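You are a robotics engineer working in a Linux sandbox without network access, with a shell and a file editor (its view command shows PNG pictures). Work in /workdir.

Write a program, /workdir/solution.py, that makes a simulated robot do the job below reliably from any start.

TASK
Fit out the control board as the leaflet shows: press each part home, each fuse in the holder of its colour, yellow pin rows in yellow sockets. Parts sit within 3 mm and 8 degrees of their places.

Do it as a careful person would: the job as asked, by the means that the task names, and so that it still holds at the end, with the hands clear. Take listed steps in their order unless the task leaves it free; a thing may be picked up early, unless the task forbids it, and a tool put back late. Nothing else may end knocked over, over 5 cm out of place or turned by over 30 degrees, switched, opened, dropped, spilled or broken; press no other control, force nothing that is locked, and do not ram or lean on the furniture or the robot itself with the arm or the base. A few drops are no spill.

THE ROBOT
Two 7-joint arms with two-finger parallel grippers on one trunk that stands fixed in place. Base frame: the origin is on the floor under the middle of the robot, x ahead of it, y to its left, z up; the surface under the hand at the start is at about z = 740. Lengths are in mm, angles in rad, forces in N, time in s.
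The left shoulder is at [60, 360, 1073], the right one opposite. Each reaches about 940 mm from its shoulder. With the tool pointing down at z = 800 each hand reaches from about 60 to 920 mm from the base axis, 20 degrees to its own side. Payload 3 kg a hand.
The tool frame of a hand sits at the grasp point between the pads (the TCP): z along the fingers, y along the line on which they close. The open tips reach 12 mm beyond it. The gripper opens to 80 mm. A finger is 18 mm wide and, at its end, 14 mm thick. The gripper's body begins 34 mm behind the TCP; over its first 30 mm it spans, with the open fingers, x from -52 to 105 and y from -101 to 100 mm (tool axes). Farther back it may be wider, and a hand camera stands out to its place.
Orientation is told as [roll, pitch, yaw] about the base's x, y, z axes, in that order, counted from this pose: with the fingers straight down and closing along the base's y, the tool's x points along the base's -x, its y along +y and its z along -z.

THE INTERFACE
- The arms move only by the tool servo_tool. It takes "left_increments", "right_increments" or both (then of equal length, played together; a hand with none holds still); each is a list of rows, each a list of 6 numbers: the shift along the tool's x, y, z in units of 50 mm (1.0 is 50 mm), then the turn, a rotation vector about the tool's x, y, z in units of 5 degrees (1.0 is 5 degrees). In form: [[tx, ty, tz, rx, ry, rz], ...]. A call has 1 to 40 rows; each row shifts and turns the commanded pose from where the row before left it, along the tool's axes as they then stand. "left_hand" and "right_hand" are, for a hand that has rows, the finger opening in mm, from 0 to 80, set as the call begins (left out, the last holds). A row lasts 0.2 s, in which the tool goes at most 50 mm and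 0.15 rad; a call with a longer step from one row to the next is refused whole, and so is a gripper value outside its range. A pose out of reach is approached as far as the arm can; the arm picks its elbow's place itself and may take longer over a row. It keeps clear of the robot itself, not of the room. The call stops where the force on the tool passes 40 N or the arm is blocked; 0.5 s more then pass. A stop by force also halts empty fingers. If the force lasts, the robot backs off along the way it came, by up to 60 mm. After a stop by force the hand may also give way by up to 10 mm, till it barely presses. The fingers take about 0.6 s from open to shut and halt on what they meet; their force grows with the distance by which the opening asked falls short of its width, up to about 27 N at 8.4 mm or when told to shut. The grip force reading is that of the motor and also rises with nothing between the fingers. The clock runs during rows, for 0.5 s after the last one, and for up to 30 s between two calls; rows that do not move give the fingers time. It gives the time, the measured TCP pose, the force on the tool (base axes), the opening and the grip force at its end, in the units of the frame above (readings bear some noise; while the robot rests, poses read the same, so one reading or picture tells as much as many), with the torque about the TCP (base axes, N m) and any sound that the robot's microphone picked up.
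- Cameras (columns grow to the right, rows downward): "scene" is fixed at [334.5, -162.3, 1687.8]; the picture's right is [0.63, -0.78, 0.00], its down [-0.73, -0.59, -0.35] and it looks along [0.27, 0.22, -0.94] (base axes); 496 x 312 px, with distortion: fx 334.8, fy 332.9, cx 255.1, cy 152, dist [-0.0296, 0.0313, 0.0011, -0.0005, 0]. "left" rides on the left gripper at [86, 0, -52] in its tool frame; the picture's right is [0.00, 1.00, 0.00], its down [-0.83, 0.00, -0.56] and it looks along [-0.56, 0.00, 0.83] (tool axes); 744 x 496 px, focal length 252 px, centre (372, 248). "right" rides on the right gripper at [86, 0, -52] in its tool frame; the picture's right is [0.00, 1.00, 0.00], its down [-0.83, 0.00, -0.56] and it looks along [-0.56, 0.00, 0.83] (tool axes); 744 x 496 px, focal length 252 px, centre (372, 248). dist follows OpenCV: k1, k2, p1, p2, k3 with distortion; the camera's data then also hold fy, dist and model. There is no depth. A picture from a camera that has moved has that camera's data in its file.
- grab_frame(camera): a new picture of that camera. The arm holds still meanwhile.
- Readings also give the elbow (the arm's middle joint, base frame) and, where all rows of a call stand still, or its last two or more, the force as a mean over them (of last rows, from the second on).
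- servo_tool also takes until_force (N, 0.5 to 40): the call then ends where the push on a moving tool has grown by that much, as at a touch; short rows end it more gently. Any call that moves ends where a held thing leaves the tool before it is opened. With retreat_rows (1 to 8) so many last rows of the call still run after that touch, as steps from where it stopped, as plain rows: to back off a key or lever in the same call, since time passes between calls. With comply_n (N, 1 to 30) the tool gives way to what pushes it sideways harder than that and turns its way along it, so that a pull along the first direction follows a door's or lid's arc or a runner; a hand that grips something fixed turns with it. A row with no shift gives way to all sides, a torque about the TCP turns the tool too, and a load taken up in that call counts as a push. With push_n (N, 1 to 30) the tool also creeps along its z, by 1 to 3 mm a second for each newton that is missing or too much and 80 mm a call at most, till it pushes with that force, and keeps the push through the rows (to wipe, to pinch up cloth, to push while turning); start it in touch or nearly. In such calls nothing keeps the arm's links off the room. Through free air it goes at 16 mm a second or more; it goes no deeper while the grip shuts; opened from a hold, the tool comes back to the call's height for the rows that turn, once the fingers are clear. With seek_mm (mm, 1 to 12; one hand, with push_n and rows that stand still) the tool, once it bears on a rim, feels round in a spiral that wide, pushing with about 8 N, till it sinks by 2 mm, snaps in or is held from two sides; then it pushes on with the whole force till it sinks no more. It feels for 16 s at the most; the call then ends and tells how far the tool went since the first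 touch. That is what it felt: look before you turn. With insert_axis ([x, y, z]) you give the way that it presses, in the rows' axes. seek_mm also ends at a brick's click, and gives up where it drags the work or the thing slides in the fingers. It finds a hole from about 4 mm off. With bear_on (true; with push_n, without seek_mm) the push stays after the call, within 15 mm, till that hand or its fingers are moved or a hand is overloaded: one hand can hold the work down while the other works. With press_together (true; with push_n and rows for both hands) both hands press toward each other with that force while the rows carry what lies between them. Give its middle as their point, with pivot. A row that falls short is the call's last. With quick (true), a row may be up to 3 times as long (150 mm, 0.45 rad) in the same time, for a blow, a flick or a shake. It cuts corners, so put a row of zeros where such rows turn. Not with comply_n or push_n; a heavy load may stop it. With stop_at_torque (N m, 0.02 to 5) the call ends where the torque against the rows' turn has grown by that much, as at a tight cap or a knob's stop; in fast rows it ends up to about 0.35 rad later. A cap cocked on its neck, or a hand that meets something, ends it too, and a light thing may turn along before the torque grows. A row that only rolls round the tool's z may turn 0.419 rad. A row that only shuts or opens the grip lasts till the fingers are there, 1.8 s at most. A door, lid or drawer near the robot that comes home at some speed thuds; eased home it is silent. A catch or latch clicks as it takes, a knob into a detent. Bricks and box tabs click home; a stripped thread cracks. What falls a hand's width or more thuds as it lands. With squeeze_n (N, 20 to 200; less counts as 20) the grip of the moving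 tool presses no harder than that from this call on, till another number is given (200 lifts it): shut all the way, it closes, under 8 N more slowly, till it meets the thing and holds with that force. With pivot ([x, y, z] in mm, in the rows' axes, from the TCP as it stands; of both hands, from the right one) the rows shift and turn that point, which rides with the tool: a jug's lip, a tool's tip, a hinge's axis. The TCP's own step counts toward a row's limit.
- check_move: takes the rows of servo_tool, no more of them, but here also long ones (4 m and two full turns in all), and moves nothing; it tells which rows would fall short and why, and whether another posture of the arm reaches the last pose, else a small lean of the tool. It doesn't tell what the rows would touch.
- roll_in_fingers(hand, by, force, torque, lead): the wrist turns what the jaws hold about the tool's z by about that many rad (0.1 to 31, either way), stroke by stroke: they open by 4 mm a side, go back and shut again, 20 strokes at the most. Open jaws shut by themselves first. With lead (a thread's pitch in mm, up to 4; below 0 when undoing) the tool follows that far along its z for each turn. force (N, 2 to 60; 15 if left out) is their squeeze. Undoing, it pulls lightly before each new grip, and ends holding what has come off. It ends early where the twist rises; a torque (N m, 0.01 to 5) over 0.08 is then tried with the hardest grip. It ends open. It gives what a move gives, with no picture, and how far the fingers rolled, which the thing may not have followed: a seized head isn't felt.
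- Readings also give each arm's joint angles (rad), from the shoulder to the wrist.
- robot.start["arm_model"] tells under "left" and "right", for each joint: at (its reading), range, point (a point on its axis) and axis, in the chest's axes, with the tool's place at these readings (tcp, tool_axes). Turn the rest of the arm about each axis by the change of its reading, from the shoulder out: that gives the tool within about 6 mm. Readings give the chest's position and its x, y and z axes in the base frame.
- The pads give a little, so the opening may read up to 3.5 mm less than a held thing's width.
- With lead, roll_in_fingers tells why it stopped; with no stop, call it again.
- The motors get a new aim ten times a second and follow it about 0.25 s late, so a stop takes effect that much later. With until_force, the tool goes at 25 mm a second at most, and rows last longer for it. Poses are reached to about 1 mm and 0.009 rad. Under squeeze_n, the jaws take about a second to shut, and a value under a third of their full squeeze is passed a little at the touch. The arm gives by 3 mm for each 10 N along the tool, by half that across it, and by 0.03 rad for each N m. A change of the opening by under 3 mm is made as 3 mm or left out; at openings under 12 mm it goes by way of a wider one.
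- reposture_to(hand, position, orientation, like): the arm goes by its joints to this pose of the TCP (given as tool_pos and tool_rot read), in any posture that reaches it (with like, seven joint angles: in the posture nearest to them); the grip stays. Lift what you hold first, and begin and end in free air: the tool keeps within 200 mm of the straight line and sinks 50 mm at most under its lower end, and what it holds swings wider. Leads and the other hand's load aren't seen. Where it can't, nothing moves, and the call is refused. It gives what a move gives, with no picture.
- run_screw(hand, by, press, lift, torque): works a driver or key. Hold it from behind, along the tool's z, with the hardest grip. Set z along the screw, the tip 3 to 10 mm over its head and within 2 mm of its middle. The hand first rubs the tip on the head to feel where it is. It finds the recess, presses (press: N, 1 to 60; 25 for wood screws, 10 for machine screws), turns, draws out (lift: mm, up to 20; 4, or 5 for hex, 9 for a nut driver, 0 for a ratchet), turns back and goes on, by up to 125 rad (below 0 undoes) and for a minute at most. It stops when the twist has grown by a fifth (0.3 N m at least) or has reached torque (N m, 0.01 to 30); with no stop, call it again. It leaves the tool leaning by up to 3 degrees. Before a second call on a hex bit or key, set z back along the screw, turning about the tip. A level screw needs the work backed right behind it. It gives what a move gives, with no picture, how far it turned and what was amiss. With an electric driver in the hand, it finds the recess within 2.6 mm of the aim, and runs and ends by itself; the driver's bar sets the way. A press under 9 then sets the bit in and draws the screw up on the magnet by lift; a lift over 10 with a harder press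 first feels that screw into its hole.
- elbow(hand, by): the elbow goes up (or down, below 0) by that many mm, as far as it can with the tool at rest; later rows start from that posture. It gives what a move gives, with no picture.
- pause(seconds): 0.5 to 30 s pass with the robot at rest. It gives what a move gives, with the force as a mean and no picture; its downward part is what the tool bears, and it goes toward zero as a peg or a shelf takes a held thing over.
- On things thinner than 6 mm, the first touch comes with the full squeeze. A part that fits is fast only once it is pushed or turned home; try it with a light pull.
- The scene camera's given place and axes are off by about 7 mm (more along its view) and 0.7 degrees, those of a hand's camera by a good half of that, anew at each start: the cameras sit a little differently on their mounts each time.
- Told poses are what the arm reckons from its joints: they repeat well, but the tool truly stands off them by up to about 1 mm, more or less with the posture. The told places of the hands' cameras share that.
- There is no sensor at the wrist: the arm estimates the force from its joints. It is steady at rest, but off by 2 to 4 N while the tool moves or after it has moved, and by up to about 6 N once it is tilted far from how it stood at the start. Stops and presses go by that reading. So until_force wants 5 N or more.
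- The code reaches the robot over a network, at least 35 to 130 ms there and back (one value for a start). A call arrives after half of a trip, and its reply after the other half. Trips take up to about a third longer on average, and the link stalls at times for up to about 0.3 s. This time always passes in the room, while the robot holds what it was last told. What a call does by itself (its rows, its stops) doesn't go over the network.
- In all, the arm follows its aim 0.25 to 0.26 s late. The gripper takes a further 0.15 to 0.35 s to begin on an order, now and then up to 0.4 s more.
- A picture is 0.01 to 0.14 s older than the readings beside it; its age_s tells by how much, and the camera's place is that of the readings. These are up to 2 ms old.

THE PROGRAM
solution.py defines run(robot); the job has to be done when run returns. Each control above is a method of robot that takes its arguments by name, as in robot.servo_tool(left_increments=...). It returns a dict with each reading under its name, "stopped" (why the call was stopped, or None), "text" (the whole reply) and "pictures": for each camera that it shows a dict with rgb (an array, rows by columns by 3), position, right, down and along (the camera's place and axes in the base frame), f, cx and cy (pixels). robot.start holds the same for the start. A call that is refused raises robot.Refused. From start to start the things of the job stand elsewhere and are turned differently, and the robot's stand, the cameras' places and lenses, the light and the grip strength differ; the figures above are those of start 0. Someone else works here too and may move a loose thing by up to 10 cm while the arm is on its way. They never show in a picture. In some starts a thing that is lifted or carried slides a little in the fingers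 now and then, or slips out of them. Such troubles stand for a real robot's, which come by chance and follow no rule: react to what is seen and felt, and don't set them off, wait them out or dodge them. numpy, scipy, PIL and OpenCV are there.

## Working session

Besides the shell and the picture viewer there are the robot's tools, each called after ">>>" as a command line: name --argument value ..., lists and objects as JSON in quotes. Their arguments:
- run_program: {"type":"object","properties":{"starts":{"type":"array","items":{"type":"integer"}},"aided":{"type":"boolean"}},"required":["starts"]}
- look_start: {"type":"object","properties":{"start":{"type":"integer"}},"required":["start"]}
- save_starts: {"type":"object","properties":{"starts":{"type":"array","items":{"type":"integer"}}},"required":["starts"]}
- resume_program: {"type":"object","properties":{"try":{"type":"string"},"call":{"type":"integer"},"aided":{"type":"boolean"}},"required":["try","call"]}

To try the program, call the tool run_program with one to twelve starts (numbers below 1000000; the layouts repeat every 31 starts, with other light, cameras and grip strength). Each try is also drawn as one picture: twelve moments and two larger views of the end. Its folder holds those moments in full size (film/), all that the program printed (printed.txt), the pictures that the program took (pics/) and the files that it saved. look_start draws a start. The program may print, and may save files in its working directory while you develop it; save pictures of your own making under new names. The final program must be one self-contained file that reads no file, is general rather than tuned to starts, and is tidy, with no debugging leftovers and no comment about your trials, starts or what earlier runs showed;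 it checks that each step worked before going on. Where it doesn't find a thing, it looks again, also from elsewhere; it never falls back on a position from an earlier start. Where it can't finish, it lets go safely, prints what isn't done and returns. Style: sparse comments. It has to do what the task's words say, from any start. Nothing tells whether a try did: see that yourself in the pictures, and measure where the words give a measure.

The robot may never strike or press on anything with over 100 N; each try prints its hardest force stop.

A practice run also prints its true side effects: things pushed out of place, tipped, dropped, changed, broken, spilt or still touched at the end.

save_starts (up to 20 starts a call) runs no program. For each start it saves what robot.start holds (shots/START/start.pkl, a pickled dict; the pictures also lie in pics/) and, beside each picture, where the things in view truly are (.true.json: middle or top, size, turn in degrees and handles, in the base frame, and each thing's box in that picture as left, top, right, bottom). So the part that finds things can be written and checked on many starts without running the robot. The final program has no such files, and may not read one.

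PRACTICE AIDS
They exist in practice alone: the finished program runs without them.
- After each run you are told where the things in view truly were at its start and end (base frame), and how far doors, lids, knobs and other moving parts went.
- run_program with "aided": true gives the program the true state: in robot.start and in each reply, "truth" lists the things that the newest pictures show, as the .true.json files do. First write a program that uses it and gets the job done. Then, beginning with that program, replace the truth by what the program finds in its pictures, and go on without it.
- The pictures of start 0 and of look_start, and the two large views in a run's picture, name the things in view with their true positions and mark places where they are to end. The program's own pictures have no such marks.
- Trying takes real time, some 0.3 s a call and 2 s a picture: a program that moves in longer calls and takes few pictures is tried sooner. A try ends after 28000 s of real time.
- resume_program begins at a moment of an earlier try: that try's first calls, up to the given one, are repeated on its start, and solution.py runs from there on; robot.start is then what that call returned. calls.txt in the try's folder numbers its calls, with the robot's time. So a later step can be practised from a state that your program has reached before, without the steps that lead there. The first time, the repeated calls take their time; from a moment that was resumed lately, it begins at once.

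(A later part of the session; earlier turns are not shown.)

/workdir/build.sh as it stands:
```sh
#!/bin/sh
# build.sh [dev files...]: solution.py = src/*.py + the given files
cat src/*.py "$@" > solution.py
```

```bash
cd /workdir; ls runs | tail -14; cat tr.py; cat dev/main.py; cat dev/rec.py | head -120; cat mk.sh
```

```text
037_start11
038_start0
039_start0
039_start10
039_start11
039_start12
039_start13
039_start14
039_start17
039_start3
039_start4
039_start5
039_start6
039_start7
import sys,glob,re
run=glob.glob(f'/workdir/runs/{sys.argv[1]}*{sys.argv[2]}')
run=[r for r in run if r.endswith('start'+sys.argv[2])][0]
lo,hi=(int(x) for x in sys.argv[3:5]) if len(sys.argv)>4 else (0,99999)
tags=sys.argv[5].split(',') if len(sys.argv)>5 else None
n=0
for l in open(run+'/trace.txt'):
    w=l.split()
    if w and w[0].isdigit():n=int(w[0])
    if lo<=n<=hi and w and (w[0]=='==' or w[0]!='real' and len(w)>1 and (w[1] in tags if tags else w[1] not in('seat','way'))):print(re.sub(r'\[ +','[',re.sub(' +',' ',l.rstrip()))[:200])
def report(R,b,k):
    c=apply(b.seat(k),KINDS[SEATS[k][0]].shape.centre)
    note('==',k,SEATS[k][0],k in b.seated,k in b.unsure,[(np.round(t['centre']-c,1).tolist(),t['yaw'],t['tilt']) for t in R.truth or [] if t['name'] in NAME and norm(t['centre']-c)<12],'ck',R.n)
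def go(R,b,stop=12):
    for k in list(range(stop))*2:
        if k not in b.undone():continue
        t0=time.time();b.fit_out(k);report(R,b,k);checkpoint(b,f'ck{R.n}');note('real',round(time.time()-t0))
def run(robot):
    if CK:
        R,b=resume(robot,CK,int(CK.split('ck')[-1][:-4]))
        if not b.loose and not b.seated:b.survey();checkpoint(b,f'ck{R.n}');note('surveyed',R.n,len(b.loose))
    else:
        R=TRACE['R']=Recorder(robot);b=Job(R);b.prepare();checkpoint(b,f'ck{R.n}');b.survey();checkpoint(b,f'ck{R.n}');note('surveyed',R.n,len(b.loose))
    try:go(R,b,STOP);b.withdraw()
    except Capped:print('capped')
    print('undone',b.undone())


import pickle, time, os, sys
np.set_printoptions(precision=2, suppress=True, linewidth=170, legacy='1.25')
NAME={'stepper driver':'driver','radio module':'radio','display module':'display','red blade fuse':'red fuse','blue blade fuse':'blue fuse','heater relay':'relay','terminal plug':'plug'}
def dg(v):return np.r_[np.degrees(v[:3]),v[3:6]]


def note(*a):
    with open('trace.txt', 'a') as f: print(*a, file=f)


class Capped(BaseException): pass


CAP = 2100


class Recorder:
    def __init__(s, robot):
        s.r = robot; s.start = robot.start; s.Refused = robot.Refused; s.n = 0; s.truth = robot.start.get('truth'); s.last = robot.start

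    def __getattr__(s, name):
        if name.startswith('__'): raise AttributeError(name)
        def f(**k):
            s.n += 1
            if s.n > CAP: raise Capped()
            try: r = getattr(s.r, name)(**k)
            except s.Refused as e:
                s.n -= 1
                with open('log.txt', 'a') as f: f.write(f'-- REFUSED {name} {e}\n')
                raise
            with open('log.txt', 'a') as f:
                short = {a: (np.round(np.sum(v, 0) * (50, 50, 50, 5, 5, 5), 2).tolist(), len(v)) if 'incr' in a else np.round(v, 2).tolist() if isinstance(v, list) else v for a, v in k.items()}
                f.write(f'## {s.n} {name} {short}\n' + r['text'] + '\n')
            if r.get('stopped') and 'until_force' not in k or 'heard' in r['text'] and 'snap' not in r['text']: note(s.n, '!!', name, r.get('stopped'), [l for l in r['text'].splitlines() if 'heard' in l])
            s.truth = r.get('truth') or s.truth; s.last = r
            return r
        return f


def checkpoint(b, name):
    class P(pickle.Pickler):
        def persistent_id(s, o):
            if isinstance(o, Recorder): return 'R'
            if isinstance(o, Kind): return 'K' + o.name
            if isinstance(o, type) and globals().get(o.__name__) is o and o.__module__ == Kind.__module__: return 'G' + o.__name__
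    with open(name + '.pkl', 'wb') as f: P(f, 2).dump([(type(o), o.__dict__) for o in [b]][0] if 0 else b)


def restore(R, path):
    class U(pickle.Unpickler):
        def persistent_load(s, i): return R if i == 'R' else KINDS[i[1:]] if i[0] == 'K' else globals()[i[1:]]
    b = U(open(path, 'rb')).load()
    b.hands[0].readings.update(R.start)
    for h in b.hands: h.showings = []
    for key, v in dict(inspected=[np.zeros(3)], empty=[], surveys=1, unsure=set()).items(): b.__dict__.setdefault(key, v)
    for p in b.loose: p.__dict__.setdefault('lead', 0)
    return b


def picture(views, things, name, at, size=70, sc=4):
    out = []
    for v in views:
        u = v.project(at).astype(int); lo = u - size
        im = np.pad(v.image, ((300, 300), (300, 300), (0, 0)))[lo[1] + 300:lo[1] + 300 + 2 * size, lo[0] + 300:lo[0] + 300 + 2 * size]
        if im.shape[:2] != (2 * size,) * 2: continue
        im = cv2.resize(np.clip(255 * (np.maximum(im, 0) / 255) ** .8, 0, 255).astype('u1')[..., ::-1], None, fx=sc, fy=sc, interpolation=cv2.INTER_CUBIC)
        for shape, pose in things:
            uv = (v.project(apply(pose, shape.verts)) - lo) * sc - .5; eye = apply(inv(pose), v.pose[:3, 3])
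            lab = np.zeros(im.shape[:2], np.uint16)
            for k in shape.order(eye): cv2.fillConvexPoly(lab, uv[shape.faces[k]].round().astype('i4'), int(k) + 1)
            e = np.zeros(lab.shape, bool); e[1:] |= lab[1:] != lab[:-1]; e[:, 1:] |= lab[:, 1:] != lab[:, :-1]
            im[e] = im[e] * .45 + np.array([140, 0, 140])
        out.append(im)
    if out: cv2.imwrite(name + '.png', np.hstack(out))


TRACE = {'n': 0, 'R': None, 'pics': True}


def trace(tag, *a, views=None, things=(), at=None):
    R = TRACE['R']; n = R.n if R else 0; err = []; t = None
    if R and R.truth and views and tag not in ('seat', 'risen'):
        shape, pose = things[0]; c = apply(pose, shape.centre) - TRACE.get('off', 0)
        t = min((t for t in R.truth if t['name'] in NAME), key=lambda t: norm(t['centre'] - c), default=None)
        if t and norm(t['centre'] - c) < 15:
            d = t['centre'] - c; s = unit(c - views[0].pose[:3, 3]); y = views[0].pose[:3, 0]
            err = ['| true', np.round([d @ s, d @ y, d @ np.cross(s, y)], 1), round(t['tilt'] - np.degrees(np.arccos(pose[2, 2].clip(-1, 1))), 1)]
    if tag == 'TROUBLE' and not isinstance(a[0], Trouble): import traceback; note(traceback.format_exc())
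    note(n, tag, *[round(float(x), 2) if isinstance(x, (float, np.floating)) else x for x in a], *err)
    if views and TRACE['pics']:
        at = apply(things[0][1], things[0][0].centre) if at is None else at
        if tag != 'prior': picture(views, things, f'p{n:04d}_{tag}', at, 60, 3)
        kind = [k for k, v in KINDS.items() if v.shape is things[0][0]]
        with open(f'v{n:04d}_{tag}.pkl', 'wb') as f:
            pickle.dump(dict(views=[dict(im=v.image.astype('f2') if tag not in ('prior', 'seat') else None, pose=v.pose, f=v.focal, blur=v.blur, tool=v.tool, width=v.width) for v in views],
                             poses=[p for _, p in things], kind=kind, truth=t, off=TRACE.get('off'), args=[x for x in a if not isinstance(x, Exception)]), f)


def resume(robot, path, n):
    R = TRACE['R'] = Recorder(robot); R.n = n
    return R, restore(R, path)
#!/bin/sh
# mk.sh STOP [RUN CALL]: dev build that does the seats below STOP, perhaps from a checkpoint
./build.sh dev/rec.py dev/main.py
echo "STOP=$1" >> solution.py
if [ -n "$2" ]; then echo "CK='$(ls -d /workdir/runs/$2*)/ck$3.pkl'" >> solution.py; else echo "CK=None" >> solution.py; fi
python3 -m py_compile solution.py && tail -2 solution.py
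```

```bash
cd /workdir; for s in 3 4 5 6 7 10 12 13 14 17; do echo "== $s: $(tail -1 runs/039_start$s/trace.txt | cut -c1-60)"; grep -E "TROUBLE" runs/039_start$s/trace.txt | cut -c1-150; done
```

```text
== 3: real 204
344 TROUBLE the driver is not to be had at [854. 273. 748.]
457 TROUBLE the part does not go in
873 TROUBLE the other hand cannot take the part
1090 TROUBLE the other hand cannot take the part
== 4: real 166
218 TROUBLE the driver is not to be had at [788. 168. 761.]
232 TROUBLE the driver is not to be had at [788. -39. 761.]
256 TROUBLE the other hand cannot take the part
381 TROUBLE the driver is not to be had at [787. 169. 761.]
395 TROUBLE the driver is not to be had at [787. -39. 761.]
495 TROUBLE the driver is not to be had at [789. 168. 761.]
653 TROUBLE the radio slipped out at [683.  92. 796.]
904 TROUBLE the hands find no place to meet
== 5: real 150
271 TROUBLE the driver is not to be had at [654. 274. 761.]
547 TROUBLE the other hand cannot take the part
== 6: real 201
556 TROUBLE the radio is not to be had at [ 812. -100.  746.]
747 TROUBLE the blue fuse slipped out at [524. -29. 877.]
== 7: real 226
267 TROUBLE the part cannot be pressed
342 TROUBLE the driver is not to be had at [790. 288. 762.]
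790 TROUBLE the hands find no place to meet
926 TROUBLE the hands find no place to meet
988 TROUBLE the blue fuse slipped out at [564.  13. 818.]
1082 TROUBLE the relay is not to be had at [ 762. -238.  752.]
1473 TROUBLE the part does not go in
1533 TROUBLE the plug is not to be had at [608. -80. 760.]
== 10: real 137
435 TROUBLE the driver is not to be had at [663. 259. 762.]
499 TROUBLE the driver slipped out at [687.  33. 792.]
== 12: real 154
337 TROUBLE the driver is not to be had at [783. 168. 761.]
963 TROUBLE the other hand cannot take the part
== 13: 2094 grip 17.4 18.47 38.0 False
583 TROUBLE the radio is not to be had at [742. 226. 746.]
602 TROUBLE the radio is not to be had at [743. 226. 748.]
1512 TROUBLE the red fuse is not to be had at [727.  -0. 742.]
1574 TROUBLE the red fuse slipped out at [472.  82. 816.]
1673 TROUBLE the red fuse is not to be had at [468.  43. 742.]
1691 TROUBLE the red fuse is not to be had at [468.  43. 742.]
1710 TROUBLE the red fuse is not to be had at [468.  43. 741.]
1729 TROUBLE the red fuse is not to be had at [468.  43. 742.]
1747 TROUBLE the red fuse is not to be had at [468.  43. 742.]
1764 TROUBLE the red fuse is not to be had at [468.  43. 742.]
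1782 TROUBLE the red fuse slipped out at [469.  42. 788.]
1854 TROUBLE the red fuse is not to be had at [470.  37. 742.]
1970 TROUBLE the blue fuse is not to be had at [ 503. -189.  756.]
2072 TROUBLE the part does not go in
== 14: real 168
420 TROUBLE the driver is not to be had at [679. 192. 761.]
440 TROUBLE the driver slipped out at [505. 115. 795.]
730 TROUBLE the relay slipped out at [501.  42. 845.]
814 TROUBLE the display slipped out at [781. 270. 792.]
866 TROUBLE the display slipped out at [494. -44. 821.]
== 17: real 140
225 TROUBLE the driver slipped out at [578. 136. 792.]
367 TROUBLE the driver is not to be had at [ 722. -175.  761.]
406 TROUBLE the other hand cannot take the part
616 TROUBLE the part cannot be pressed
756 TROUBLE the relay is not to be had at [ 617. -264.  762.]
```

```bash
cd /workdir; python3 tr.py 039 4 195 270; echo; python3 tr.py 039 4 765 910 | cut -c1-170
```

```text
197 inspect [865. -116. 746.] red fuse 2.19 221.97 | true [0.8 0.8 0.1] -3.0
204 inspect [709. -85. 772.] None 0 None
212 inspect [614. -298. 760.] relay 0.83 1000.0 | true [-0.4 0.5 0.2] 0.0
surveyed 212 12
212 route 0 driver 15.67 left [788. 168. 761.] 106.08 True
218 hover [-0.72 0.24 -0.13] 0.16 False | true [-0.2 1.1 -0.4] -2.1
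218 TROUBLE the driver is not to be had at [788. 168. 761.]
225 inspect [788. 168. 760.] driver 0.74 1000.0 | true [0.4 0.5 -0. ] -1.1
225 route 0 driver 15.32 right [788. -39. 761.] 106.08 True
232 hover [-0.31 0.06 0.01] 0.23 False | true [0.4 -0.3 0. ] -0.5
232 TROUBLE the driver is not to be had at [788. -39. 761.]
240 inspect [788. -39. 760.] driver 0.84 1000.0 | true [-0.4 0. -0.5] -1.1
240 route 0 driver 18.89 left [739. 177. 761.] 106.08 True
245 hover [1.4 0.02 -0.03] 0.41 True | true [0.7 -0.1 1.5] -0.8
247 down [0.15 0.01 0.17 -0.52 0.8 -0.83] 0.0 [-3.6 0.1 1.2]
248 grip 19.5 20.32 40.7 False
256 gauge left [-0.45 -0. 0.22] [-173.07 0.58 -48.23] 0.63 1000.0 | true [-0. -0.4 0.6] 0.1
256 TROUBLE the other hand cannot take the part
260 laid [-0.59 -0.87 -0.28] 3.56
269 inspect [505. 8. 746.] driver 2.35 1000.0 | true [0.7 0.1 0.7] -1.1
269 route 0 driver 14.73 right [504. 10. 747.] 106.08 True

765 down [0.19 0.07 0.19 0.34 -0.23 0.74] 2.5 [0.5 0.8 -0.5]
766 grip 17.2 18.47 41.3 False
773 gauge right [-1.2 -0.21 1.72] [1.53 -1.55 0.45] 0.33 1000.0 | true [0.4 -0.1 -0.2] -0.6
807 no meeting the left hand finds no way to [575. 126. 859.]
841 no meeting the left hand finds no way to [540. 56. 859.]
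869 no meeting the left hand finds no way to [554. 126. 859.]
904 no meeting the left hand finds no way to [500. 126. 859.]
904 TROUBLE the hands find no place to meet
906 laid [0.06 0.24 0. ] 0.92
```

```bash
cd /workdir; grep -h '!!' runs/039_start{3,4,5,6,7,10,12,14,17}/trace.txt | cut -c1-200; for s in 4 5 6 7; do echo == $s; grep '!!' runs/039_start$s/trace.txt | cut -c1-20; done
```

```text
653 !! reposture_to stopped (left hand): the held thing left the tool; the commanded pose is now the measured one []
747 !! reposture_to stopped (right hand): the held thing left the tool; the commanded pose is now the measured one ['heard: thud']
554 !! servo_tool stopped in row 6 (left hand): the force on the tool passed its limit at 40 N (the readings are from after the stop); the commanded pose is now the measured one ['heard: snap']
988 !! servo_tool stopped in row 1 (left hand): the held thing left the tool; the commanded pose is now the measured one []
440 !! reposture_to stopped (left hand): the held thing left the tool; the commanded pose is now the measured one []
730 !! reposture_to stopped (left hand): the held thing left the tool; the commanded pose is now the measured one []
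814 !! servo_tool stopped in row 2 (left hand): the held thing left the tool; the commanded pose is now the measured one []
866 !! reposture_to stopped (right hand): the held thing left the tool; the commanded pose is now the measured one []
225 !! reposture_to stopped (left hand): the held thing left the tool; the commanded pose is now the measured one []
== 4
653 !! reposture_to 
== 5
== 6
747 !! reposture_to 
== 7
554 !! servo_tool st
988 !! servo_tool st
```

```bash
cd /workdir; awk '/^## 77[3-9] /,/^## 815 /' runs/039_start4/log.txt | grep -E '^(##|--)' | cut -c1-220 | head -70; grep -c REFUSED runs/039_start*/log.txt; grep -h REFUSED runs/039_start*/log.txt | cut -c1-140 | sed 's/[0-9.-]\+/N/g' | sort | uniq -c | sort -rn | head
```

```text
## 773 grab_frame {'camera': 'left'}
## 774 reposture_to {'hand': 'right', 'position': [529.83, 59.94, 840.68], 'orientation': [1.04, -0.05, 0.54], 'like': [-0.35, 1.04, 0.97, 1.9, 0.37, 0.7, -0.5]}
## 775 reposture_to {'hand': 'right', 'position': [564.7, 70.0, 820.0], 'orientation': [0.34, -0.74, 1.34], 'like': [-0.32, 1.09, 0.98, 1.92, -0.06, 0.38, -1.15]}
## 776 reposture_to {'hand': 'left', 'position': [521.17, 130.83, 915.24], 'orientation': [-0.68, 0.67, 0.42], 'like': [2.02, -0.98, -1.81, 2.38, -0.06, 0.58, 0.83]}
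-- REFUSED reposture_to it found no way there; nothing moved
## 777 reposture_to {'hand': 'left', 'position': [574.98, 126.3, 909.06], 'orientation': [-0.78, 0.23, -0.02], 'like': [2.14, -1.07, -1.85, 2.18, -0.34, 0.69, 0.47]}
-- REFUSED reposture_to it found no way there; nothing moved
## 778 reposture_to {'hand': 'left', 'position': [554.98, 126.3, 919.06], 'orientation': [-0.78, 0.23, -0.02], 'like': [2.09, -1.05, -1.81, 2.25, -0.33, 0.67, 0.49]}
-- REFUSED reposture_to it found no way there; nothing moved
## 779 reposture_to {'hand': 'left', 'position': [587.56, 175.12, 907.62], 'orientation': [-0.78, 0.23, -0.02], 'like': [2.06, -1.08, -1.85, 2.15, -0.33, 0.77, 0.4]}
-- REFUSED reposture_to it found no way there; nothing moved
## 780 reposture_to {'hand': 'left', 'position': [574.98, 246.3, 899.06], 'orientation': [-0.78, 0.23, -0.02], 'like': [1.89, -1.07, -1.84, 2.19, -0.33, 0.85, 0.3]}
-- REFUSED reposture_to it found no way there; nothing moved
## 781 reposture_to {'hand': 'left', 'position': [544.98, 126.3, 979.06], 'orientation': [-0.78, 0.23, -0.02], 'like': [1.99, -1.0, -1.66, 2.28, -0.28, 0.74, 0.54]}
-- REFUSED reposture_to it found no way there; nothing moved
## 782 reposture_to {'hand': 'left', 'position': [542.37, 243.19, 904.62], 'orientation': [-0.68, 0.67, 0.42], 'like': [1.83, -0.99, -1.84, 2.31, -0.09, 0.8, 0.7]}
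-- REFUSED reposture_to it found no way there; nothing moved
## 783 reposture_to {'hand': 'left', 'position': [555.39, 177.39, 906.98], 'orientation': [-0.68, 0.67, 0.42], 'like': [1.99, -1.01, -1.86, 2.27, -0.08, 0.7, 0.78]}
-- REFUSED reposture_to it found no way there; nothing moved
## 784 reposture_to {'hand': 'left', 'position': [542.37, 123.19, 914.62], 'orientation': [-0.68, 0.67, 0.42], 'like': [2.08, -1.0, -1.84, 2.3, -0.06, 0.6, 0.84]}
-- REFUSED reposture_to it found no way there; nothing moved
## 785 reposture_to {'hand': 'left', 'position': [464.98, 126.3, 929.06], 'orientation': [-0.78, 0.23, -0.02], 'like': [1.89, -0.99, -1.69, 2.55, -0.36, 0.55, 0.55]}
-- REFUSED reposture_to it found no way there; nothing moved
## 786 reposture_to {'hand': 'left', 'position': [432.37, 123.19, 934.62], 'orientation': [-0.68, 0.67, 0.42], 'like': [1.81, -0.95, -1.64, 2.67, -0.06, 0.47, 0.89]}
-- REFUSED reposture_to it found no way there; nothing moved
## 787 reposture_to {'hand': 'left', 'position': [512.37, 123.19, 984.62], 'orientation': [-0.68, 0.67, 0.42], 'like': [1.91, -0.93, -1.62, 2.4, -0.01, 0.66, 0.92]}
-- REFUSED reposture_to it found no way there; nothing moved
## 788 reposture_to {'hand': 'left', 'position': [509.68, 247.76, 900.68], 'orientation': [-0.13, 0.99, 1.22], 'like': [1.76, -0.88, -1.85, 2.42, 0.17, 0.76, 1.08]}
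-- REFUSED reposture_to it found no way there; nothing moved
## 789 reposture_to {'hand': 'left', 'position': [520.91, 185.48, 898.65], 'orientation': [-0.13, 0.99, 1.22], 'like': [1.93, -0.91, -1.86, 2.4, 0.2, 0.64, 1.13]}
-- REFUSED reposture_to it found no way there; nothing moved
## 790 reposture_to {'hand': 'left', 'position': [509.68, 127.76, 910.68], 'orientation': [-0.13, 0.99, 1.22], 'like': [2.03, -0.91, -1.82, 2.43, 0.25, 0.53, 1.18]}
-- REFUSED reposture_to it found no way there; nothing moved
## 791 reposture_to {'hand': 'left', 'position': [487.36, 135.37, 911.42], 'orientation': [-0.13, 0.99, 1.22], 'like': [1.96, -0.89, -1.78, 2.51, 0.26, 0.51, 1.17]}
-- REFUSED reposture_to it found no way there; nothing moved
## 792 reposture_to {'hand': 'left', 'position': [399.68, 127.76, 930.68], 'orientation': [-0.13, 0.99, 1.22], 'like': [1.73, -0.89, -1.57, 2.79, 0.29, 0.4, 1.2]}
-- REFUSED reposture_to it found no way there; nothing moved
## 793 reposture_to {'hand': 'left', 'position': [479.68, 127.76, 980.68], 'orientation': [-0.13, 0.99, 1.22], 'like': [1.81, -0.83, -1.56, 2.53, 0.3, 0.59, 1.27]}
-- REFUSED reposture_to it found no way there; nothing moved
## 794 reposture_to {'hand': 'left', 'position': [470.0, 230.0, 980.0], 'orientation': [-0.13, 0.99, 1.22], 'like': [1.49, -0.85, -1.52, 2.57, 0.19, 0.8, 1.22]}
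-- REFUSED reposture_to it found no way there; nothing moved
## 795 reposture_to {'hand': 'left', 'position': [470.0, 230.0, 980.0], 'orientation': [-0.68, 0.67, 0.42], 'like': [1.52, -0.98, -1.53, 2.55, -0.09, 0.83, 0.84]}
-- REFUSED reposture_to it found no way there; nothing moved
## 796 reposture_to {'hand': 'left', 'position': [470.0, 230.0, 980.0], 'orientation': [-0.78, 0.23, -0.02], 'like': [1.53, -1.06, -1.51, 2.54, -0.35, 0.87, 0.47]}
-- REFUSED reposture_to it found no way there; nothing moved
## 797 reposture_to {'hand': 'left', 'position': [474.98, 286.3, 999.06], 'orientation': [-0.78, 0.23, -0.02], 'like': [1.41, -1.09, -1.47, 2.49, -0.33, 1.02, 0.42]}
-- REFUSED reposture_to it found no way there; nothing moved
## 798 reposture_to {'hand': 'left', 'position': [442.37, 283.19, 1004.62], 'orientation': [-0.68, 0.67, 0.42], 'like': [1.28, -1.04, -1.43, 2.59, -0.14, 0.99, 0.85]}
-- REFUSED reposture_to it found no way there; nothing moved
## 799 reposture_to {'hand': 'left', 'position': [409.68, 287.76, 1000.68], 'orientation': [-0.13, 0.99, 1.22], 'like': [1.12, -0.95, -1.36, 2.71, 0.06, 0.97, 1.27]}
-- REFUSED reposture_to it found no way there; nothing moved
## 800 reposture_to {'hand': 'left', 'position': [473.55, 259.9, 887.61], 'orientation': [0.68, 0.84, 2.26], 'like': [1.72, -0.7, -1.86, 2.54, 0.47, 0.75, 1.42]}
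-- REFUSED reposture_to it found no way there; nothing moved
## 801 reposture_to {'hand': 'left', 'position': [481.59, 199.27, 883.81], 'orientation': [0.68, 0.84, 2.26], 'like': [1.88, -0.76, -1.86, 2.53, 0.54, 0.61, 1.46]}
-- REFUSED reposture_to it found no way there; nothing moved
## 802 reposture_to {'hand': 'left', 'position': [473.55, 139.9, 897.61], 'orientation': [0.68, 0.84, 2.26], 'like': [1.98, -0.77, -1.8, 2.55, 0.62, 0.49, 1.49]}
-- REFUSED reposture_to it found no way there; nothing moved
## 803 reposture_to {'hand': 'left', 'position': [453.55, 139.9, 907.61], 'orientation': [0.68, 0.84, 2.26], 'like': [1.9, -0.75, -1.72, 2.62, 0.65, 0.48, 1.48]}
-- REFUSED reposture_to it found no way there; nothing moved
## 804 reposture_to {'hand': 'left', 'position': [363.55, 139.9, 917.61], 'orientation': [0.68, 0.84, 2.26], 'like': [1.63, -0.79, -1.46, 2.89, 0.71, 0.37, 1.47]}
-- REFUSED reposture_to it found no way there; nothing moved
## 805 reposture_to {'hand': 'left', 'position': [443.55, 139.9, 967.61], 'orientation': [0.68, 0.84, 2.26], 'like': [1.67, -0.69, -1.45, 2.66, 0.66, 0.57, 1.6]}
-- REFUSED reposture_to it found no way there; nothing moved
## 806 reposture_to {'hand': 'left', 'position': [470.0, 230.0, 980.0], 'orientation': [0.68, 0.84, 2.26], 'like': [1.46, -0.66, -1.48, 2.58, 0.51, 0.82, 1.6]}
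-- REFUSED reposture_to it found no way there; nothing moved
## 807 reposture_to {'hand': 'left', 'position': [373.55, 299.9, 987.61], 'orientation': [0.68, 0.84, 2.26], 'like': [0.88, -0.82, -1.24, 2.82, 0.27, 0.98, 1.67]}
-- REFUSED reposture_to it found no way there; nothing moved
## 808 reposture_to {'hand': 'right', 'position': [529.7, 0.0, 820.0], 'orientation': [0.34, -0.74, 1.34], 'like': [-0.55, 1.04, 1.03, 2.17, -0.09, 0.33, -1.2]}
-- REFUSED reposture_to it found no way there; nothing moved
## 809 reposture_to {'hand': 'left', 'position': [552.56, 105.12, 907.62], 'orientation': [-0.78, 0.23, -0.02], 'like': [2.15, -1.08, -1.84, 2.24, -0.38, 0.63, 0.53]}
runs/039_start0/log.txt:0
runs/039_start10/log.txt:0
runs/039_start11/log.txt:0
runs/039_start12/log.txt:2
runs/039_start13/log.txt:0
runs/039_start14/log.txt:0
runs/039_start17/log.txt:2
runs/039_start3/log.txt:0
runs/039_start4/log.txt:129
runs/039_start5/log.txt:0
runs/039_start6/log.txt:0
runs/039_start7/log.txt:195
    328 N REFUSED reposture_to it found no way there; nothing moved
```

```bash
cd /workdir; cat src/40_arms.py; grep -l "passed its limit" runs/039_start*/log.txt; grep -c "passed its limit" runs/039_start*/log.txt
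```

```text
# ---------------------------------------------------------------- arms

class Chain:
    """The joints of one arm; every method works on many postures at once."""

    def __init__(self, model, chest):
        self.rest = np.array(model["at"])
        self.low, self.high = np.array(model["range"]).T
        self.points = apply(chest, model["point"])
        self.axes = np.array(model["axis"]) @ chest[:3, :3].T
        self.axes /= norm(self.axes, axis=1)[:, None]
        self.tool = chest @ frame(Rotation.from_matrix(np.transpose(model["tool_axes"])).as_matrix(), model["tcp"])
        self.cross = np.cross(np.eye(3), self.axes[:, None])

    def forward(self, q):
        """Tool poses, and a point on each joint's axis with that axis."""
        angle = (np.atleast_2d(q) - self.rest)[..., None, None]
        moves = np.zeros(angle.shape[:2] + (4, 4))
        moves[..., :3, :3] = np.eye(3) + np.sin(angle) * self.cross + (1 - np.cos(angle)) * (self.cross @ self.cross)
        moves[..., :3, 3] = self.points - (moves[..., :3, :3] @ self.points[..., None])[..., 0]
        moves[..., 3, 3] = 1
        for k in range(1, 7):
            moves[:, k] = moves[:, k - 1] @ moves[:, k]
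        rot = moves[..., :3, :3]
        points = (rot @ self.points[..., None])[..., 0] + moves[..., :3, 3]
        return moves[:, 6] @ self.tool, points, (rot @ self.axes[..., None])[..., 0]

    def solve(self, targets, seeds, rounds=30):
        """Postures near the seeds that reach the targets, and whether each does."""
        q, middle, half = np.array(seeds, float), (self.high + self.low) / 2, (self.high - self.low) / 2
        for k in range(rounds + 1):
            tool, points, axes = self.forward(q)
            spin = Rotation.from_matrix(targets[..., :3, :3] @ tool[:, :3, :3].transpose(0, 2, 1)).as_rotvec()
            miss = np.c_[spin, (targets[..., :3, 3] - tool[:, :3, 3]) / 250]
            if k == rounds:
                return q, norm(miss, axis=1) < 0.003
            slopes = np.concatenate([axes, np.cross(axes, tool[:, None, :3, 3] - points) / 250], 2)
            ease = (0.1 * (seeds - q) - 0.25 * ((q - middle) / half) ** 7) * (k < rounds - 6)
            miss -= np.einsum("nji,nj->ni", slopes, ease)
            square = slopes.transpose(0, 2, 1) @ slopes + 0.002 * np.eye(6)
            step = ease + (slopes @ np.linalg.solve(square, miss[..., None]))[..., 0]
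            step /= np.maximum(abs(step).max(1, keepdims=True) / 0.5, 1)
            q = np.clip(q + step, self.low + 0.08, self.high - 0.08)

    def links(self, q):
        """Balls that cover the arm from the shoulder to the wrist."""
        _, points, axes = self.forward(q)
        shoulder, elbow, wrist = points[:, 0], points[:, 3], points[:, 5]
        balls = [(shoulder + (elbow - shoulder) * s, 85) for s in (0, 0.5, 1)]
        balls += [(elbow + (wrist - elbow) * s, 78) for s in (0.25, 0.5, 0.75)]
        balls += [(wrist + axes[:, 5] * s, 62) for s in (-55, 0, 55)]
        poses = np.tile(np.eye(4), (len(points), len(balls), 1, 1))
        poses[..., :3, 3] = np.stack([middle for middle, _ in balls], 1)
        return Boxes(poses, [(0, 0, 0, radius) for _, radius in balls])

    def strain(self, q):
        """How awkward postures are: near a joint's end, stretched out, or with the elbow low or turned in."""
        room = np.minimum(q - self.low, self.high - q)
        _, points, _ = self.forward(q)
        inward = (points[:, 0, 1] - points[:, 3, 1]) * np.sign(points[:, 0, 1])
        low = points[:, 0, 2] + 100 - points[:, 3, 2]
        return ((np.maximum(1 - room / 0.45, 0) ** 2).sum(1) * 4 + np.maximum(0.95 - q[:, 3], 0) * 8
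                + np.maximum(inward - 120, 0) / 50 + np.maximum(low, 0) / 70)
runs/039_start13/log.txt
runs/039_start4/log.txt
runs/039_start5/log.txt
runs/039_start6/log.txt
runs/039_start7/log.txt
runs/039_start0/log.txt:0
runs/039_start10/log.txt:0
runs/039_start11/log.txt:0
runs/039_start12/log.txt:0
runs/039_start13/log.txt:1
runs/039_start14/log.txt:0
runs/039_start17/log.txt:0
runs/039_start3/log.txt:0
runs/039_start4/log.txt:1
runs/039_start5/log.txt:2
runs/039_start6/log.txt:2
runs/039_start7/log.txt:1
```

```bash
cd /workdir; for s in 4 5 6 7 13; do echo == $s; grep -B1 -A8 "passed its limit" runs/039_start$s/log.txt | grep -E '^##|passed|heard' | cut -c1-260; done; grep -B1 REFUSED runs/039_start7/log.txt | head -3 | cut -c1-200; python3 tr.py 039 7 735 930 | cut -c1-170
```

```text
== 4
stopped in row 1 (left hand): the force on the tool passed its limit at 40 N (the readings are from after the stop); the commanded pose is now the measured one
## 648 servo_tool {'left_increments': ([0.0, 0.0, 0.0, 0.0, 0.0, 0.0], 1), 'squeeze_n': 200, 'left_hand': 0.0}
== 5
stopped in row 1 (left hand): the force on the tool passed its limit at 40 N (the readings are from after the stop); the commanded pose is now the measured one
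## 537 servo_tool {'left_increments': ([0.0, 0.0, 0.0, 0.0, 0.0, 0.0], 1), 'squeeze_n': 200, 'left_hand': 0.0}
stopped in row 1 (right hand): the force on the tool passed its limit at 40 N (the readings are from after the stop); the commanded pose is now the measured one
## 568 servo_tool {'right_increments': ([0.0, 0.0, 0.0, 0.0, 0.0, 0.0], 1), 'squeeze_n': 200, 'right_hand': 0.0}
== 6
stopped in row 1 (left hand): the force on the tool passed its limit at 40 N (the readings are from after the stop); the commanded pose is now the measured one
## 372 servo_tool {'left_increments': ([0.0, 0.0, 0.0, 0.0, 0.0, 0.0], 1), 'squeeze_n': 200, 'left_hand': 0.0}
stopped in row 1 (right hand): the force on the tool passed its limit at 40 N (the readings are from after the stop); the commanded pose is now the measured one
## 1108 servo_tool {'right_increments': ([0.0, 0.0, 0.0, 0.0, 0.0, 0.0], 1), 'squeeze_n': 200, 'right_hand': 0.0}
== 7
stopped in row 6 (left hand): the force on the tool passed its limit at 40 N (the readings are from after the stop); the commanded pose is now the measured one
## 555 servo_tool {'left_increments': ([0.0, 0.0, 0.0, 0.0, 0.0, 0.0], 1), 'squeeze_n': 200, 'left_hand': 34.0}
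== 13
stopped in row 1 (left hand): the force on the tool passed its limit at 40 N (the readings are from after the stop); the commanded pose is now the measured one
## 1782 servo_tool {'left_increments': ([23.0, -0.83, -40.02, 0.04, -0.2, -0.04], 2)}
stops so far: 1, the hardest at 40 N
-- REFUSED reposture_to it found no way there; nothing moved
--
763 no meeting the right hand finds no way to [574. -54. 860.]
764 no meeting the right hand has no room at [539. 16. 860.]
790 no meeting the right hand finds no way to [569. 31. 860.]
790 TROUBLE the hands find no place to meet
793 laid [1.12 -0.11 -0.69] 1.17
803 inspect [504. 58. 747.] blue fuse 2.19 361.2 | true [0.4 -0.6 -1.3] -3.0
803 route 6 blue fuse 24.8 left [504. 57. 743.] 90.0 True
808 hover [0.82 0.75 0.01] 1.31 True | true [1.5 -0.3 0.3] -2.4
810 down [0.07 0.07 -0.06 0.02 -0.48 1.54] 2.5 [1.6 0.7 1.5]
811 grip 17.4 18.47 32.1 False
819 gauge left [-1.28 0.15 0.71] [0.11 -2.43 0.04] 0.55 1000.0 | true [0.2 0.6 0. ] -0.3
856 no meeting the right hand finds no way to [574. -125. 861.]
891 no meeting the right hand finds no way to [574. -55. 861.]
924 no meeting the right hand finds no way to [539. 15. 861.]
926 no meeting the right hand has no room at [569. 31. 861.]
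926 TROUBLE the hands find no place to meet
928 laid [0.31 0.58 -1.21] 1.38
```

```bash
cd /workdir; for sc in 4:644:649 5:533:538 6:368:373 6:1104:1109; do IFS=: read s a b <<< "$sc"; echo == $s; python3 tr.py 039 $s $((a-8)) $((b+1)) | cut -c1-150; awk "/^## $a /,/^## $b /" runs/039_start$s/log.txt | grep -E '^##|stopped|contact_force|grasp_force|width' | grep -vE "^(left|right)_(gripper_width: 79|gripper_width: 80)" | cut -c1-150 | tail -22; done 2>&1 | head -120
```

```text
== 4
639 after -0.06 | true [0.3 0.8 0.7] -0.0
== 3 driver True False [([-0.8, 0.7, 0.2], -90.0, 0)] ck 639
639 route 4 radio 56.64 left [862. 13. 747.] 180.0 False
645 hover [0.07 0.02 -0. ] 0.39 True | true [-0.3 -1.1 0.7] 0.1
647 down [0.21 -0.13 0.14 -0.81 0.2 1.95] 2.5 [-1.7 -0.9 0.8]
648 grip 28.8 28.51 41.0 False
left_contact_force: [-0.7, 0.0, 1.5]
left_gripper_width: 38.8
left_grasp_force: 0.1
right_contact_force: [2.4, 1.1, -2.0]
right_gripper_width: 0.0
right_grasp_force: 31.2
## 647 servo_tool {'left_increments': ([-0.11, -0.07, 28.52, -0.09, 0.0, -0.05], 1), 'until_force': 6.0}
left_contact_force: [-1.7, -0.9, 0.8]
left_gripper_width: 38.8
left_grasp_force: 0.1
right_contact_force: [2.4, 1.2, -1.5]
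right_gripper_width: 0.0
right_grasp_force: 32.1
stopped in row 1 (left hand): the force on the tool passed its limit at 40 N (the readings are from after the stop); the commanded pose is now the mea
## 648 servo_tool {'left_increments': ([0.0, 0.0, 0.0, 0.0, 0.0, 0.0], 1), 'squeeze_n': 200, 'left_hand': 0.0}
left_contact_force: [-1.9, 0.0, 0.9]
left_gripper_width: 28.8
left_grasp_force: 41.0
right_contact_force: [2.5, 1.2, -1.4]
right_gripper_width: 0.0
right_grasp_force: 31.7
## 649 servo_tool {'left_increments': ([22.01, 0.03, -38.88, 0.14, -0.08, 0.09], 2)}
== 5
527 after 0.75 | true [-0.7 0.1 -0.3] -0.0
== 4 radio True False [([-0.1, -0.6, 0.3], -90.0, 0)] ck 527
527 route 5 red fuse 28.89 left [810. 42. 742.] 90.0 True
534 hover [-0.06 0.35 -0.05] 1.32 True | true [0.5 0.9 0.4] -3.4
536 down [-0.04 -0.33 -0.12 -0.63 0.64 0.53] 2.5 [1.3 1.5 0.2]
537 grip 17.4 18.47 34.8 False
left_contact_force: [0.3, -0.4, 0.7]
left_gripper_width: 28.8
left_grasp_force: 0.0
right_contact_force: [1.2, -1.1, -0.2]
right_gripper_width: 0.0
right_grasp_force: 26.6
## 536 servo_tool {'left_increments': ([-0.09, -0.14, 28.46, -0.03, 0.1, 0.04], 1), 'until_force': 6.0}
left_contact_force: [1.3, 1.5, 0.2]
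left_gripper_width: 28.8
left_grasp_force: 0.4
right_contact_force: [1.4, -1.6, 0.6]
right_gripper_width: 0.0
right_grasp_force: 27.2
stopped in row 1 (left hand): the force on the tool passed its limit at 40 N (the readings are from after the stop); the commanded pose is now the mea
## 537 servo_tool {'left_increments': ([0.0, 0.0, 0.0, 0.0, 0.0, 0.0], 1), 'squeeze_n': 200, 'left_hand': 0.0}
left_contact_force: [1.5, 1.4, 0.4]
left_gripper_width: 17.4
left_grasp_force: 34.8
right_contact_force: [1.3, -1.6, 0.6]
right_gripper_width: 0.0
right_grasp_force: 27.5
## 538 servo_tool {'left_increments': ([22.17, 0.25, -38.99, -0.02, -0.21, -0.08], 2)}
== 6
363 after 1.29 | true [-0.3 -0.3 0.1] 0.0
== 1 driver True False [([0.3, -0.1, 0.3], -90.0, 0)] ck 363
363 route 2 driver 55.86 left [808. 60. 747.] 106.08 False
369 hover [0.16 -0.13 0.15] 1.53 True | true [0.3 0.1 -0.2] -0.6
371 down [0.06 0.08 0.16 -1.33 0.82 -0.22] 2.5 [1.2 -0.4 0.9]
372 grip 12.8 21.66 38.1 False
left_contact_force: [1.5, -2.9, -0.9]
left_gripper_width: 31.8
left_grasp_force: 0.1
right_contact_force: [-0.9, 1.0, 1.3]
right_gripper_width: 0.0
right_grasp_force: 29.1
## 371 servo_tool {'left_increments': ([-0.13, -0.13, 28.53, -0.02, -0.03, -0.05], 1), 'until_force': 6.0}
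left_contact_force: [1.2, -0.4, 0.9]
left_gripper_width: 31.8
left_grasp_force: 0.0
right_contact_force: [-0.4, 1.2, 1.0]
right_gripper_width: 0.0
right_grasp_force: 28.9
stopped in row 1 (left hand): the force on the tool passed its limit at 40 N (the readings are from after the stop); the commanded pose is now the mea
## 372 servo_tool {'left_increments': ([0.0, 0.0, 0.0, 0.0, 0.0, 0.0], 1), 'squeeze_n': 200, 'left_hand': 0.0}
left_contact_force: [0.6, -0.8, -0.4]
left_gripper_width: 12.8
left_grasp_force: 38.1
right_contact_force: [-0.6, 1.1, 0.8]
right_gripper_width: 0.0
right_grasp_force: 29.4
## 373 servo_tool {'left_increments': ([22.03, 0.47, -38.75, 0.04, 0.05, 0.1], 2)}
== 6
1099 inspect [454. 10. 746.] plug 1.6 525.69 | true [-0.3 -1.1 -0.1] 1.9
1099 route 11 plug 15.44 right [452. 11. 746.] 88.05 True
1105 hover [0.12 -0.45 -0.1 ] 2.43 True | true [-0.7 0.1 -0.2] 1.2
1107 down [-0.38 -0. 0.01 0.2 -0.26 0.81] 2.5 [-1.1 1.2 0.5]
1108 grip 14.3 14.78 38.1 False
right_grasp_force: 0.0
## 1105 grab_frame {'camera': 'right'}
## 1106 servo_tool {'right_increments': ([0.21, -0.16, 6.59, -0.16, 0.73, -0.93], 1)}
left_contact_force: [1.3, -1.6, 0.9]
left_grasp_force: 0.2
right_contact_force: [0.3, 1.6, 0.5]
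right_gripper_width: 25.0
right_grasp_force: 0.0
## 1107 servo_tool {'right_increments': ([-0.04, 0.01, 28.46, 0.13, 0.0, -0.0], 1), 'until_force': 6.0}
left_contact_force: [1.6, -1.3, 0.5]
left_grasp_force: 0.1
right_contact_force: [-1.1, 1.2, 0.5]
right_gripper_width: 25.0
right_grasp_force: 0.0
stopped in row 1 (right hand): the force on the tool passed its limit at 40 N (the readings are from after the stop); the commanded pose is now the me
## 1108 servo_tool {'right_increments': ([0.0, 0.0, 0.0, 0.0, 0.0, 0.0], 1), 'squeeze_n': 200, 'right_hand': 0.0}
left_contact_force: [1.4, -1.2, 0.6]
left_grasp_force: 0.0
right_contact_force: [-1.0, 1.4, 0.5]
right_gripper_width: 14.3
right_grasp_force: 38.1
## 1109 servo_tool {'right_increments': ([-0.88, -0.11, -44.99, -0.24, -0.0, 0.01], 2)}
```

```bash
cd /workdir; for s in 3 4 5 6 7 10 12 13 14 17; do grep -A4 -E "route.*False" runs/039_start$s/trace.txt | grep -E "route.*False|grip" | sed "s/^/$s: /" | cut -c1-110; done; cat pics.py | head -30
```

```text
3: 332 route 2 driver 55.72 left [854. 273. 748.] 106.08 False
3: 342 grip 0.0 19.8 20.4 False
3: 353 route 2 driver 58.03 left [859. 273. 748.] 106.08 False
3: 361 grip 19.6 20.68 25.8 False
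3: 512 route 3 driver 58.94 left [838.  33. 750.] 106.61 False
3: 520 grip 22.8 23.66 17.8 True
3: 635 route 5 red fuse 54.65 right [ 834. -144.  743.] 90.0 False
3: 644 grip 11.4 13.41 25.9 False
4: 639 route 4 radio 56.64 left [862.  13. 747.] 180.0 False
4: 648 grip 28.8 28.51 41.0 False
4: 731 route 5 red fuse 60.23 right [ 868. -120.  742.] 90.0 False
4: 739 grip 18.0 20.91 17.5 True
6: 274 route 1 driver 52.82 left [751. 226. 747.] 106.08 False
6: 284 grip 19.4 20.89 37.9 False
6: 363 route 2 driver 55.86 left [808.  60. 747.] 106.08 False
6: 372 grip 12.8 21.66 38.1 False
6: 449 route 3 driver 56.76 left [675. 197. 747.] 106.08 False
6: 451 route 3 driver 62.44 right [675. 197. 747.] 106.08 False
6: 459 grip 27.1 28.47 18.9 True
6: 552 route 4 radio 51.74 right [ 812. -100.  746.] 180.0 False
6: 564 route 4 radio 53.06 right [813. -99. 746.] 180.0 False
6: 572 grip 24.8 28.84 38.3 False
6: 1073 route 11 plug 49.67 right [ 723. -373.  746.] 88.05 False
6: 1082 grip 22.2 25.1 38.1 False
7: 417 route 3 driver 46.88 left [866.  61. 750.] 106.61 False
7: 425 grip 14.8 15.33 31.8 False
7: 501 route 4 radio 44.78 left [865. 298. 747.] 0.0 False
7: 508 grip 20.0 20.3 31.8 False
7: 566 route 5 red fuse 59.06 left [831. 224. 743.] 90.0 False
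7: 574 grip 18.2 21.29 17.9 True
7: 650 route 6 blue fuse 47.54 right [ 698. -218.  742.] 83.83 False
7: 659 grip 18.2 18.92 31.7 False
12: 469 route 3 driver 59.27 left [868. 112. 747.] 106.08 False
12: 477 grip 25.2 28.48 16.9 True
12: 816 route 7 relay 45.95 right [ 693. -307.  748.] 90.0 False
12: 826 grip 22.4 22.6 28.1 False
13: 324 route 2 driver 54.09 left [758.  69. 750.] 106.61 False
13: 333 grip 8.2 19.14 38.1 False
13: 406 route 3 driver 57.25 left [735. 145. 747.] 106.08 False
13: 415 grip 21.0 24.82 3.0 True
13: 1507 route 5 red fuse 51.5 left [727.  -0. 742.] 90.0 False
13: 1527 route 5 red fuse 64.98 right [733.  -3. 743.] 90.73 False
13: 1537 grip 18.6 21.08 18.4 True
13: 1773 route 5 red fuse 56.83 left [468.  43. 742.] 90.0 False
13: 1781 grip 24.8 22.42 2.7 False
13: 1844 route 5 red fuse 57.99 left [470.  37. 742.] 90.0 False
13: 1852 grip 32.5 22.33 0.1 False
13: 1861 route 5 red fuse 61.25 left [470.  37. 742.] 82.16 False
13: 1870 grip 16.8 12.82 38.2 False
14: 556 route 5 red fuse 46.91 left [745. 120. 757.] 90.0 False
14: 564 grip 18.1 18.92 35.5 False
14: 830 route 8 display 48.99 left [781. 248. 748.] 43.51 False
14: 837 grip 36.2 36.36 35.0 False
17: 476 route 3 driver 55.23 left [850. 189. 747.] 106.08 False
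17: 486 grip 12.7 19.7 39.1 False
import sys,glob,cv2,numpy as np
# pics.py RUN start:lo[-hi][:tags] ...
ims=[]
for a in sys.argv[2:]:
    s,r,*tags=a.split(':');lo,hi=(list(map(int,r.split('-')))*2)[:2] if '-' not in r else map(int,r.split('-'))
    for f in sorted(glob.glob(f'/workdir/runs/{sys.argv[1]}_start{s}/p[0-9]*.png')):
        n=f.split('/')[-1]
        if lo<=int(n[1:5])<=hi and (not tags or n[6:-4] in tags[0].split(',')):
            im=cv2.imread(f);im=cv2.resize(im,None,fx=.8,fy=.8,interpolation=cv2.INTER_AREA);cv2.putText(im,s+':'+n[1:-4],(4,14),0,.5,(0,255,255),1);ims.append(im)
rows=[[]]
for im in ims:
    if sum(i.shape[1] for i in rows[-1])+im.shape[1]>1450:rows.append([])
    rows[-1].append(im)
rows=[np.hstack([np.pad(i,((0,max(len(j) for j in r)-len(i)),(0,0),(0,0))) for i in r]) for r in rows];w=max(r.shape[1] for r in rows)
cv2.imwrite('/workdir/v/a.png',np.vstack([np.pad(r,((0,2),(0,w-r.shape[1]),(0,0))) for r in rows]))
```

```bash
cd /workdir; python3 pics.py 039 3:512-520:hover 6:451-459:hover 12:469-477:hover 13:406-415:hover 4:731-739:hover 7:566-574:hover 6:363-372:hover 13:324-333:hover 17:476-486:hover 3:332-342:hover; cat dev/t_why.py; cat dev/common.py
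```

```text
exec(open('/workdir/dev/common.py').read())
run,n,name,x,y=sys.argv[1],sys.argv[2],sys.argv[3],float(sys.argv[4]),float(sys.argv[5])
b=ck(run,'ck'+n)
print('foot',b.foot is not None and (b.foot[:3,3].round(),np.degrees(np.arctan2(b.foot[1,0],b.foot[0,0])).round(1)),'board',b.board[:3,3].round())
print([(p.kind.name,p.middle.round()) for p in b.loose])
print([ (c.poses[:,:3,3].round(),c.sizes.round()) for c in b.clutter])
P=min(b.loose,key=lambda p:norm(p.middle[:2]-(x,y)));print(P.kind.name,P.middle,P.pose)
obs=b.scenery(P)
for nm,G in (('fine',P.kind.grasps.moved(P.pose)),('rough',rough_grasps(P.kind,P.pose))):
    g=G[G.pose[:,2,2]<-.6];gap=g.fingers(1.5).gap(obs,3);g2=g[gap>.1]
    print(nm,len(G),'down',len(g),'fingers',len(g2),'best gap',gap.max(initial=-99))
    if not len(g2):continue
    g2+=g2.moved(np.eye(4),turn(z=180))
    gap=np.minimum(*(PALM.at(g2.pose @ shift(z=-back)).gap(obs, 20) for back in (0, STANDOFF)));print(' palm ok',(gap>5).sum(),gap.max())
    r=with_room(G,obs)
    for h in b.hands:print(' ',h.name,len(b.within_reach(h,r,obs)))
me=P.kind.boxes.at(P.pose)
for i in range(len(obs.poses)):
    o=Boxes(obs.poses[i:i+1],obs.sizes[i:i+1]);g=me.gap(o)
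    if g<22:print(i,round(float(g),1),apply(inv(b.board),obs.poses[i,:3,3]).round(),obs.sizes[i].round(1))
print(apply(inv(b.board),P.middle))
import pickle,time,sys,glob,os,re
from multiprocessing import Pool
for _f in sorted(glob.glob('/workdir/src/*.py')):exec(compile(open(_f).read(),_f,'exec'))
np.set_printoptions(precision=2,suppress=True,linewidth=170)
def dg(v):return np.r_[np.degrees(v[:3]),v[3:6]]
def show(ps,pose,sc=3):
    out=[]
    for p in ps:
        if p.empty:continue
        p.compare(pose)
        if p.area<3:continue
        im=p.image;m=p.miss.reshape(im.shape)
        out.append(cv2.resize(np.clip(np.vstack([im,im-m,128+2*m]),0,255).astype('u1')[...,::-1],None,fx=sc,fy=sc,interpolation=cv2.INTER_CUBIC))
    return hcat(out)
def hcat(out):
    h=max(o.shape[0] for o in out)
    return np.hstack([np.pad(o,((0,h-len(o)),(0,2),(0,0))) for o in out])
def vcat(out):
    h=max(o.shape[1] for o in out)
    return np.vstack([np.pad(o,((0,2),(0,h-o.shape[1]),(0,0))) for o in out])
NAME={'stepper driver':'driver','radio module':'radio','display module':'display','red blade fuse':'red fuse','blue blade fuse':'blue fuse','heater relay':'relay','terminal plug':'plug'}
MODELS='/workdir/src/15_models.py'
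def literals(text,a,b):
    i,j=text.index(a),text.index(b)
    return [m for m in re.finditer(r'(?<![\w.])\d+\.\d+',text) if i<=m.start()<j and m.group() not in('2.54','6.35','8.89','16.51')]
def tune(a,b,cost,refit,rounds=5,h=.3,skip=()):
    """tunes the float literals of the models file between the texts a and b"""
    global _one
    text=open(MODELS).read();ms=[m for k,m in enumerate(literals(text,a,b)) if k not in skip];x=np.array([float(m.group()) for m in ms]);x0=x.copy()
    def made(x):
        t=text
        for m,v in list(zip(ms,x))[::-1]:t=t[:m.start()]+(repr(round(float(v),2)) if v>=0 else '(%r)'%round(float(v),2))+t[m.end():]
        return t
    def _one(k):
        c=[]
        for e in(-h,h):
            y=x.copy();y[k]+=e;exec(made(y),globals());c.append(cost())
        cur=c[0]+c[1]-2*c0
        return np.clip((c[0]-c[1])/2/cur*h,-.6,.6) if cur>0 else .4*np.sign(c[0]-c[1])*(abs(c[0]-c[1])>1e-3*c0)
    for it in range(rounds):
        exec(made(x),globals());refit();c0=cost();print(round(c0),end=' ',flush=True)
        with Pool(2) as pool:x=x+.7*np.array(pool.map(_one,range(len(x))))
    exec(made(x),globals());refit();open(MODELS,'w').write(made(x));print(round(cost()),[(a,round(float(b),2)) for a,b in zip(x0.tolist(),x) if abs(a-b)>.08])
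exec(open('/workdir/dev/rec.py').read())
import json
def ck(run,name):
    class R:start={}
    return restore(R,f'/workdir/runs/{run}/{name}.pkl')
def shot(run,n,b,width):
    f=glob.glob(f'/workdir/runs/{run}/pics/{n:03d}_*.png')[0];d=json.load(open(f[:-3]+'json'));h=b.hands['right' in f]
    d['rgb']=cv2.imread(f)[...,::-1];h.readings[h.name+'_gripper_width']=width
    return h.look(d)
def load_v(f):
    d=pickle.load(open(f,'rb'));vs=[]
    for v in d['views']:
        w=View(v['im'].astype('f4'),v['pose'],v['f'],(372,248),v['blur']);w.tool,w.width=v['tool'],v['width']
        w.things=[(s,w.tool@l) for s,l in fingers(w.width)];vs.append(w)
    if len(vs)>1:vs[1].things+=vs[0].things
    return vs,KINDS[d['kind'][0]],d['poses'][0],d['truth'],d['args']
def run_views(run,b,lo=0,hi=99999):
    """{call: View} of a run's pictures, with the mounts of checkpoint b"""
    fs=sorted(glob.glob(f'/workdir/runs/{run}/pics/*.png'),key=lambda f:int(f.split('/')[-1].split('_')[0]))[3:]
    rd={};out={};k=0
    for l in open(f'/workdir/runs/{run}/log.txt'):
        m=re.match(r'(\w+_(tool_pos|tool_rot|gripper_width)): (.*)',l)
        if m:rd[m[1]]=eval(m[3])
        m=re.match(r"## (\d+) grab_frame \{'camera': '(\w+)'",l)
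        if m:
            f=fs[k];k+=1;n=int(m[1]);assert m[2] in f
            if lo<=n<=hi and m[2]!='scene':
                h=b.hands[m[2]=='right'];d=json.load(open(f[:-3]+'json'));d['rgb']=cv2.imread(f)[...,::-1]
                old=dict(h.readings);h.readings.update(rd);out[n]=h.look(d);h.readings.update(old)
    return out
def cks(run):
    return sorted(int(f.split('/ck')[-1][:-4]) for f in glob.glob(f'/workdir/runs/{run}/ck*.pkl'))
```

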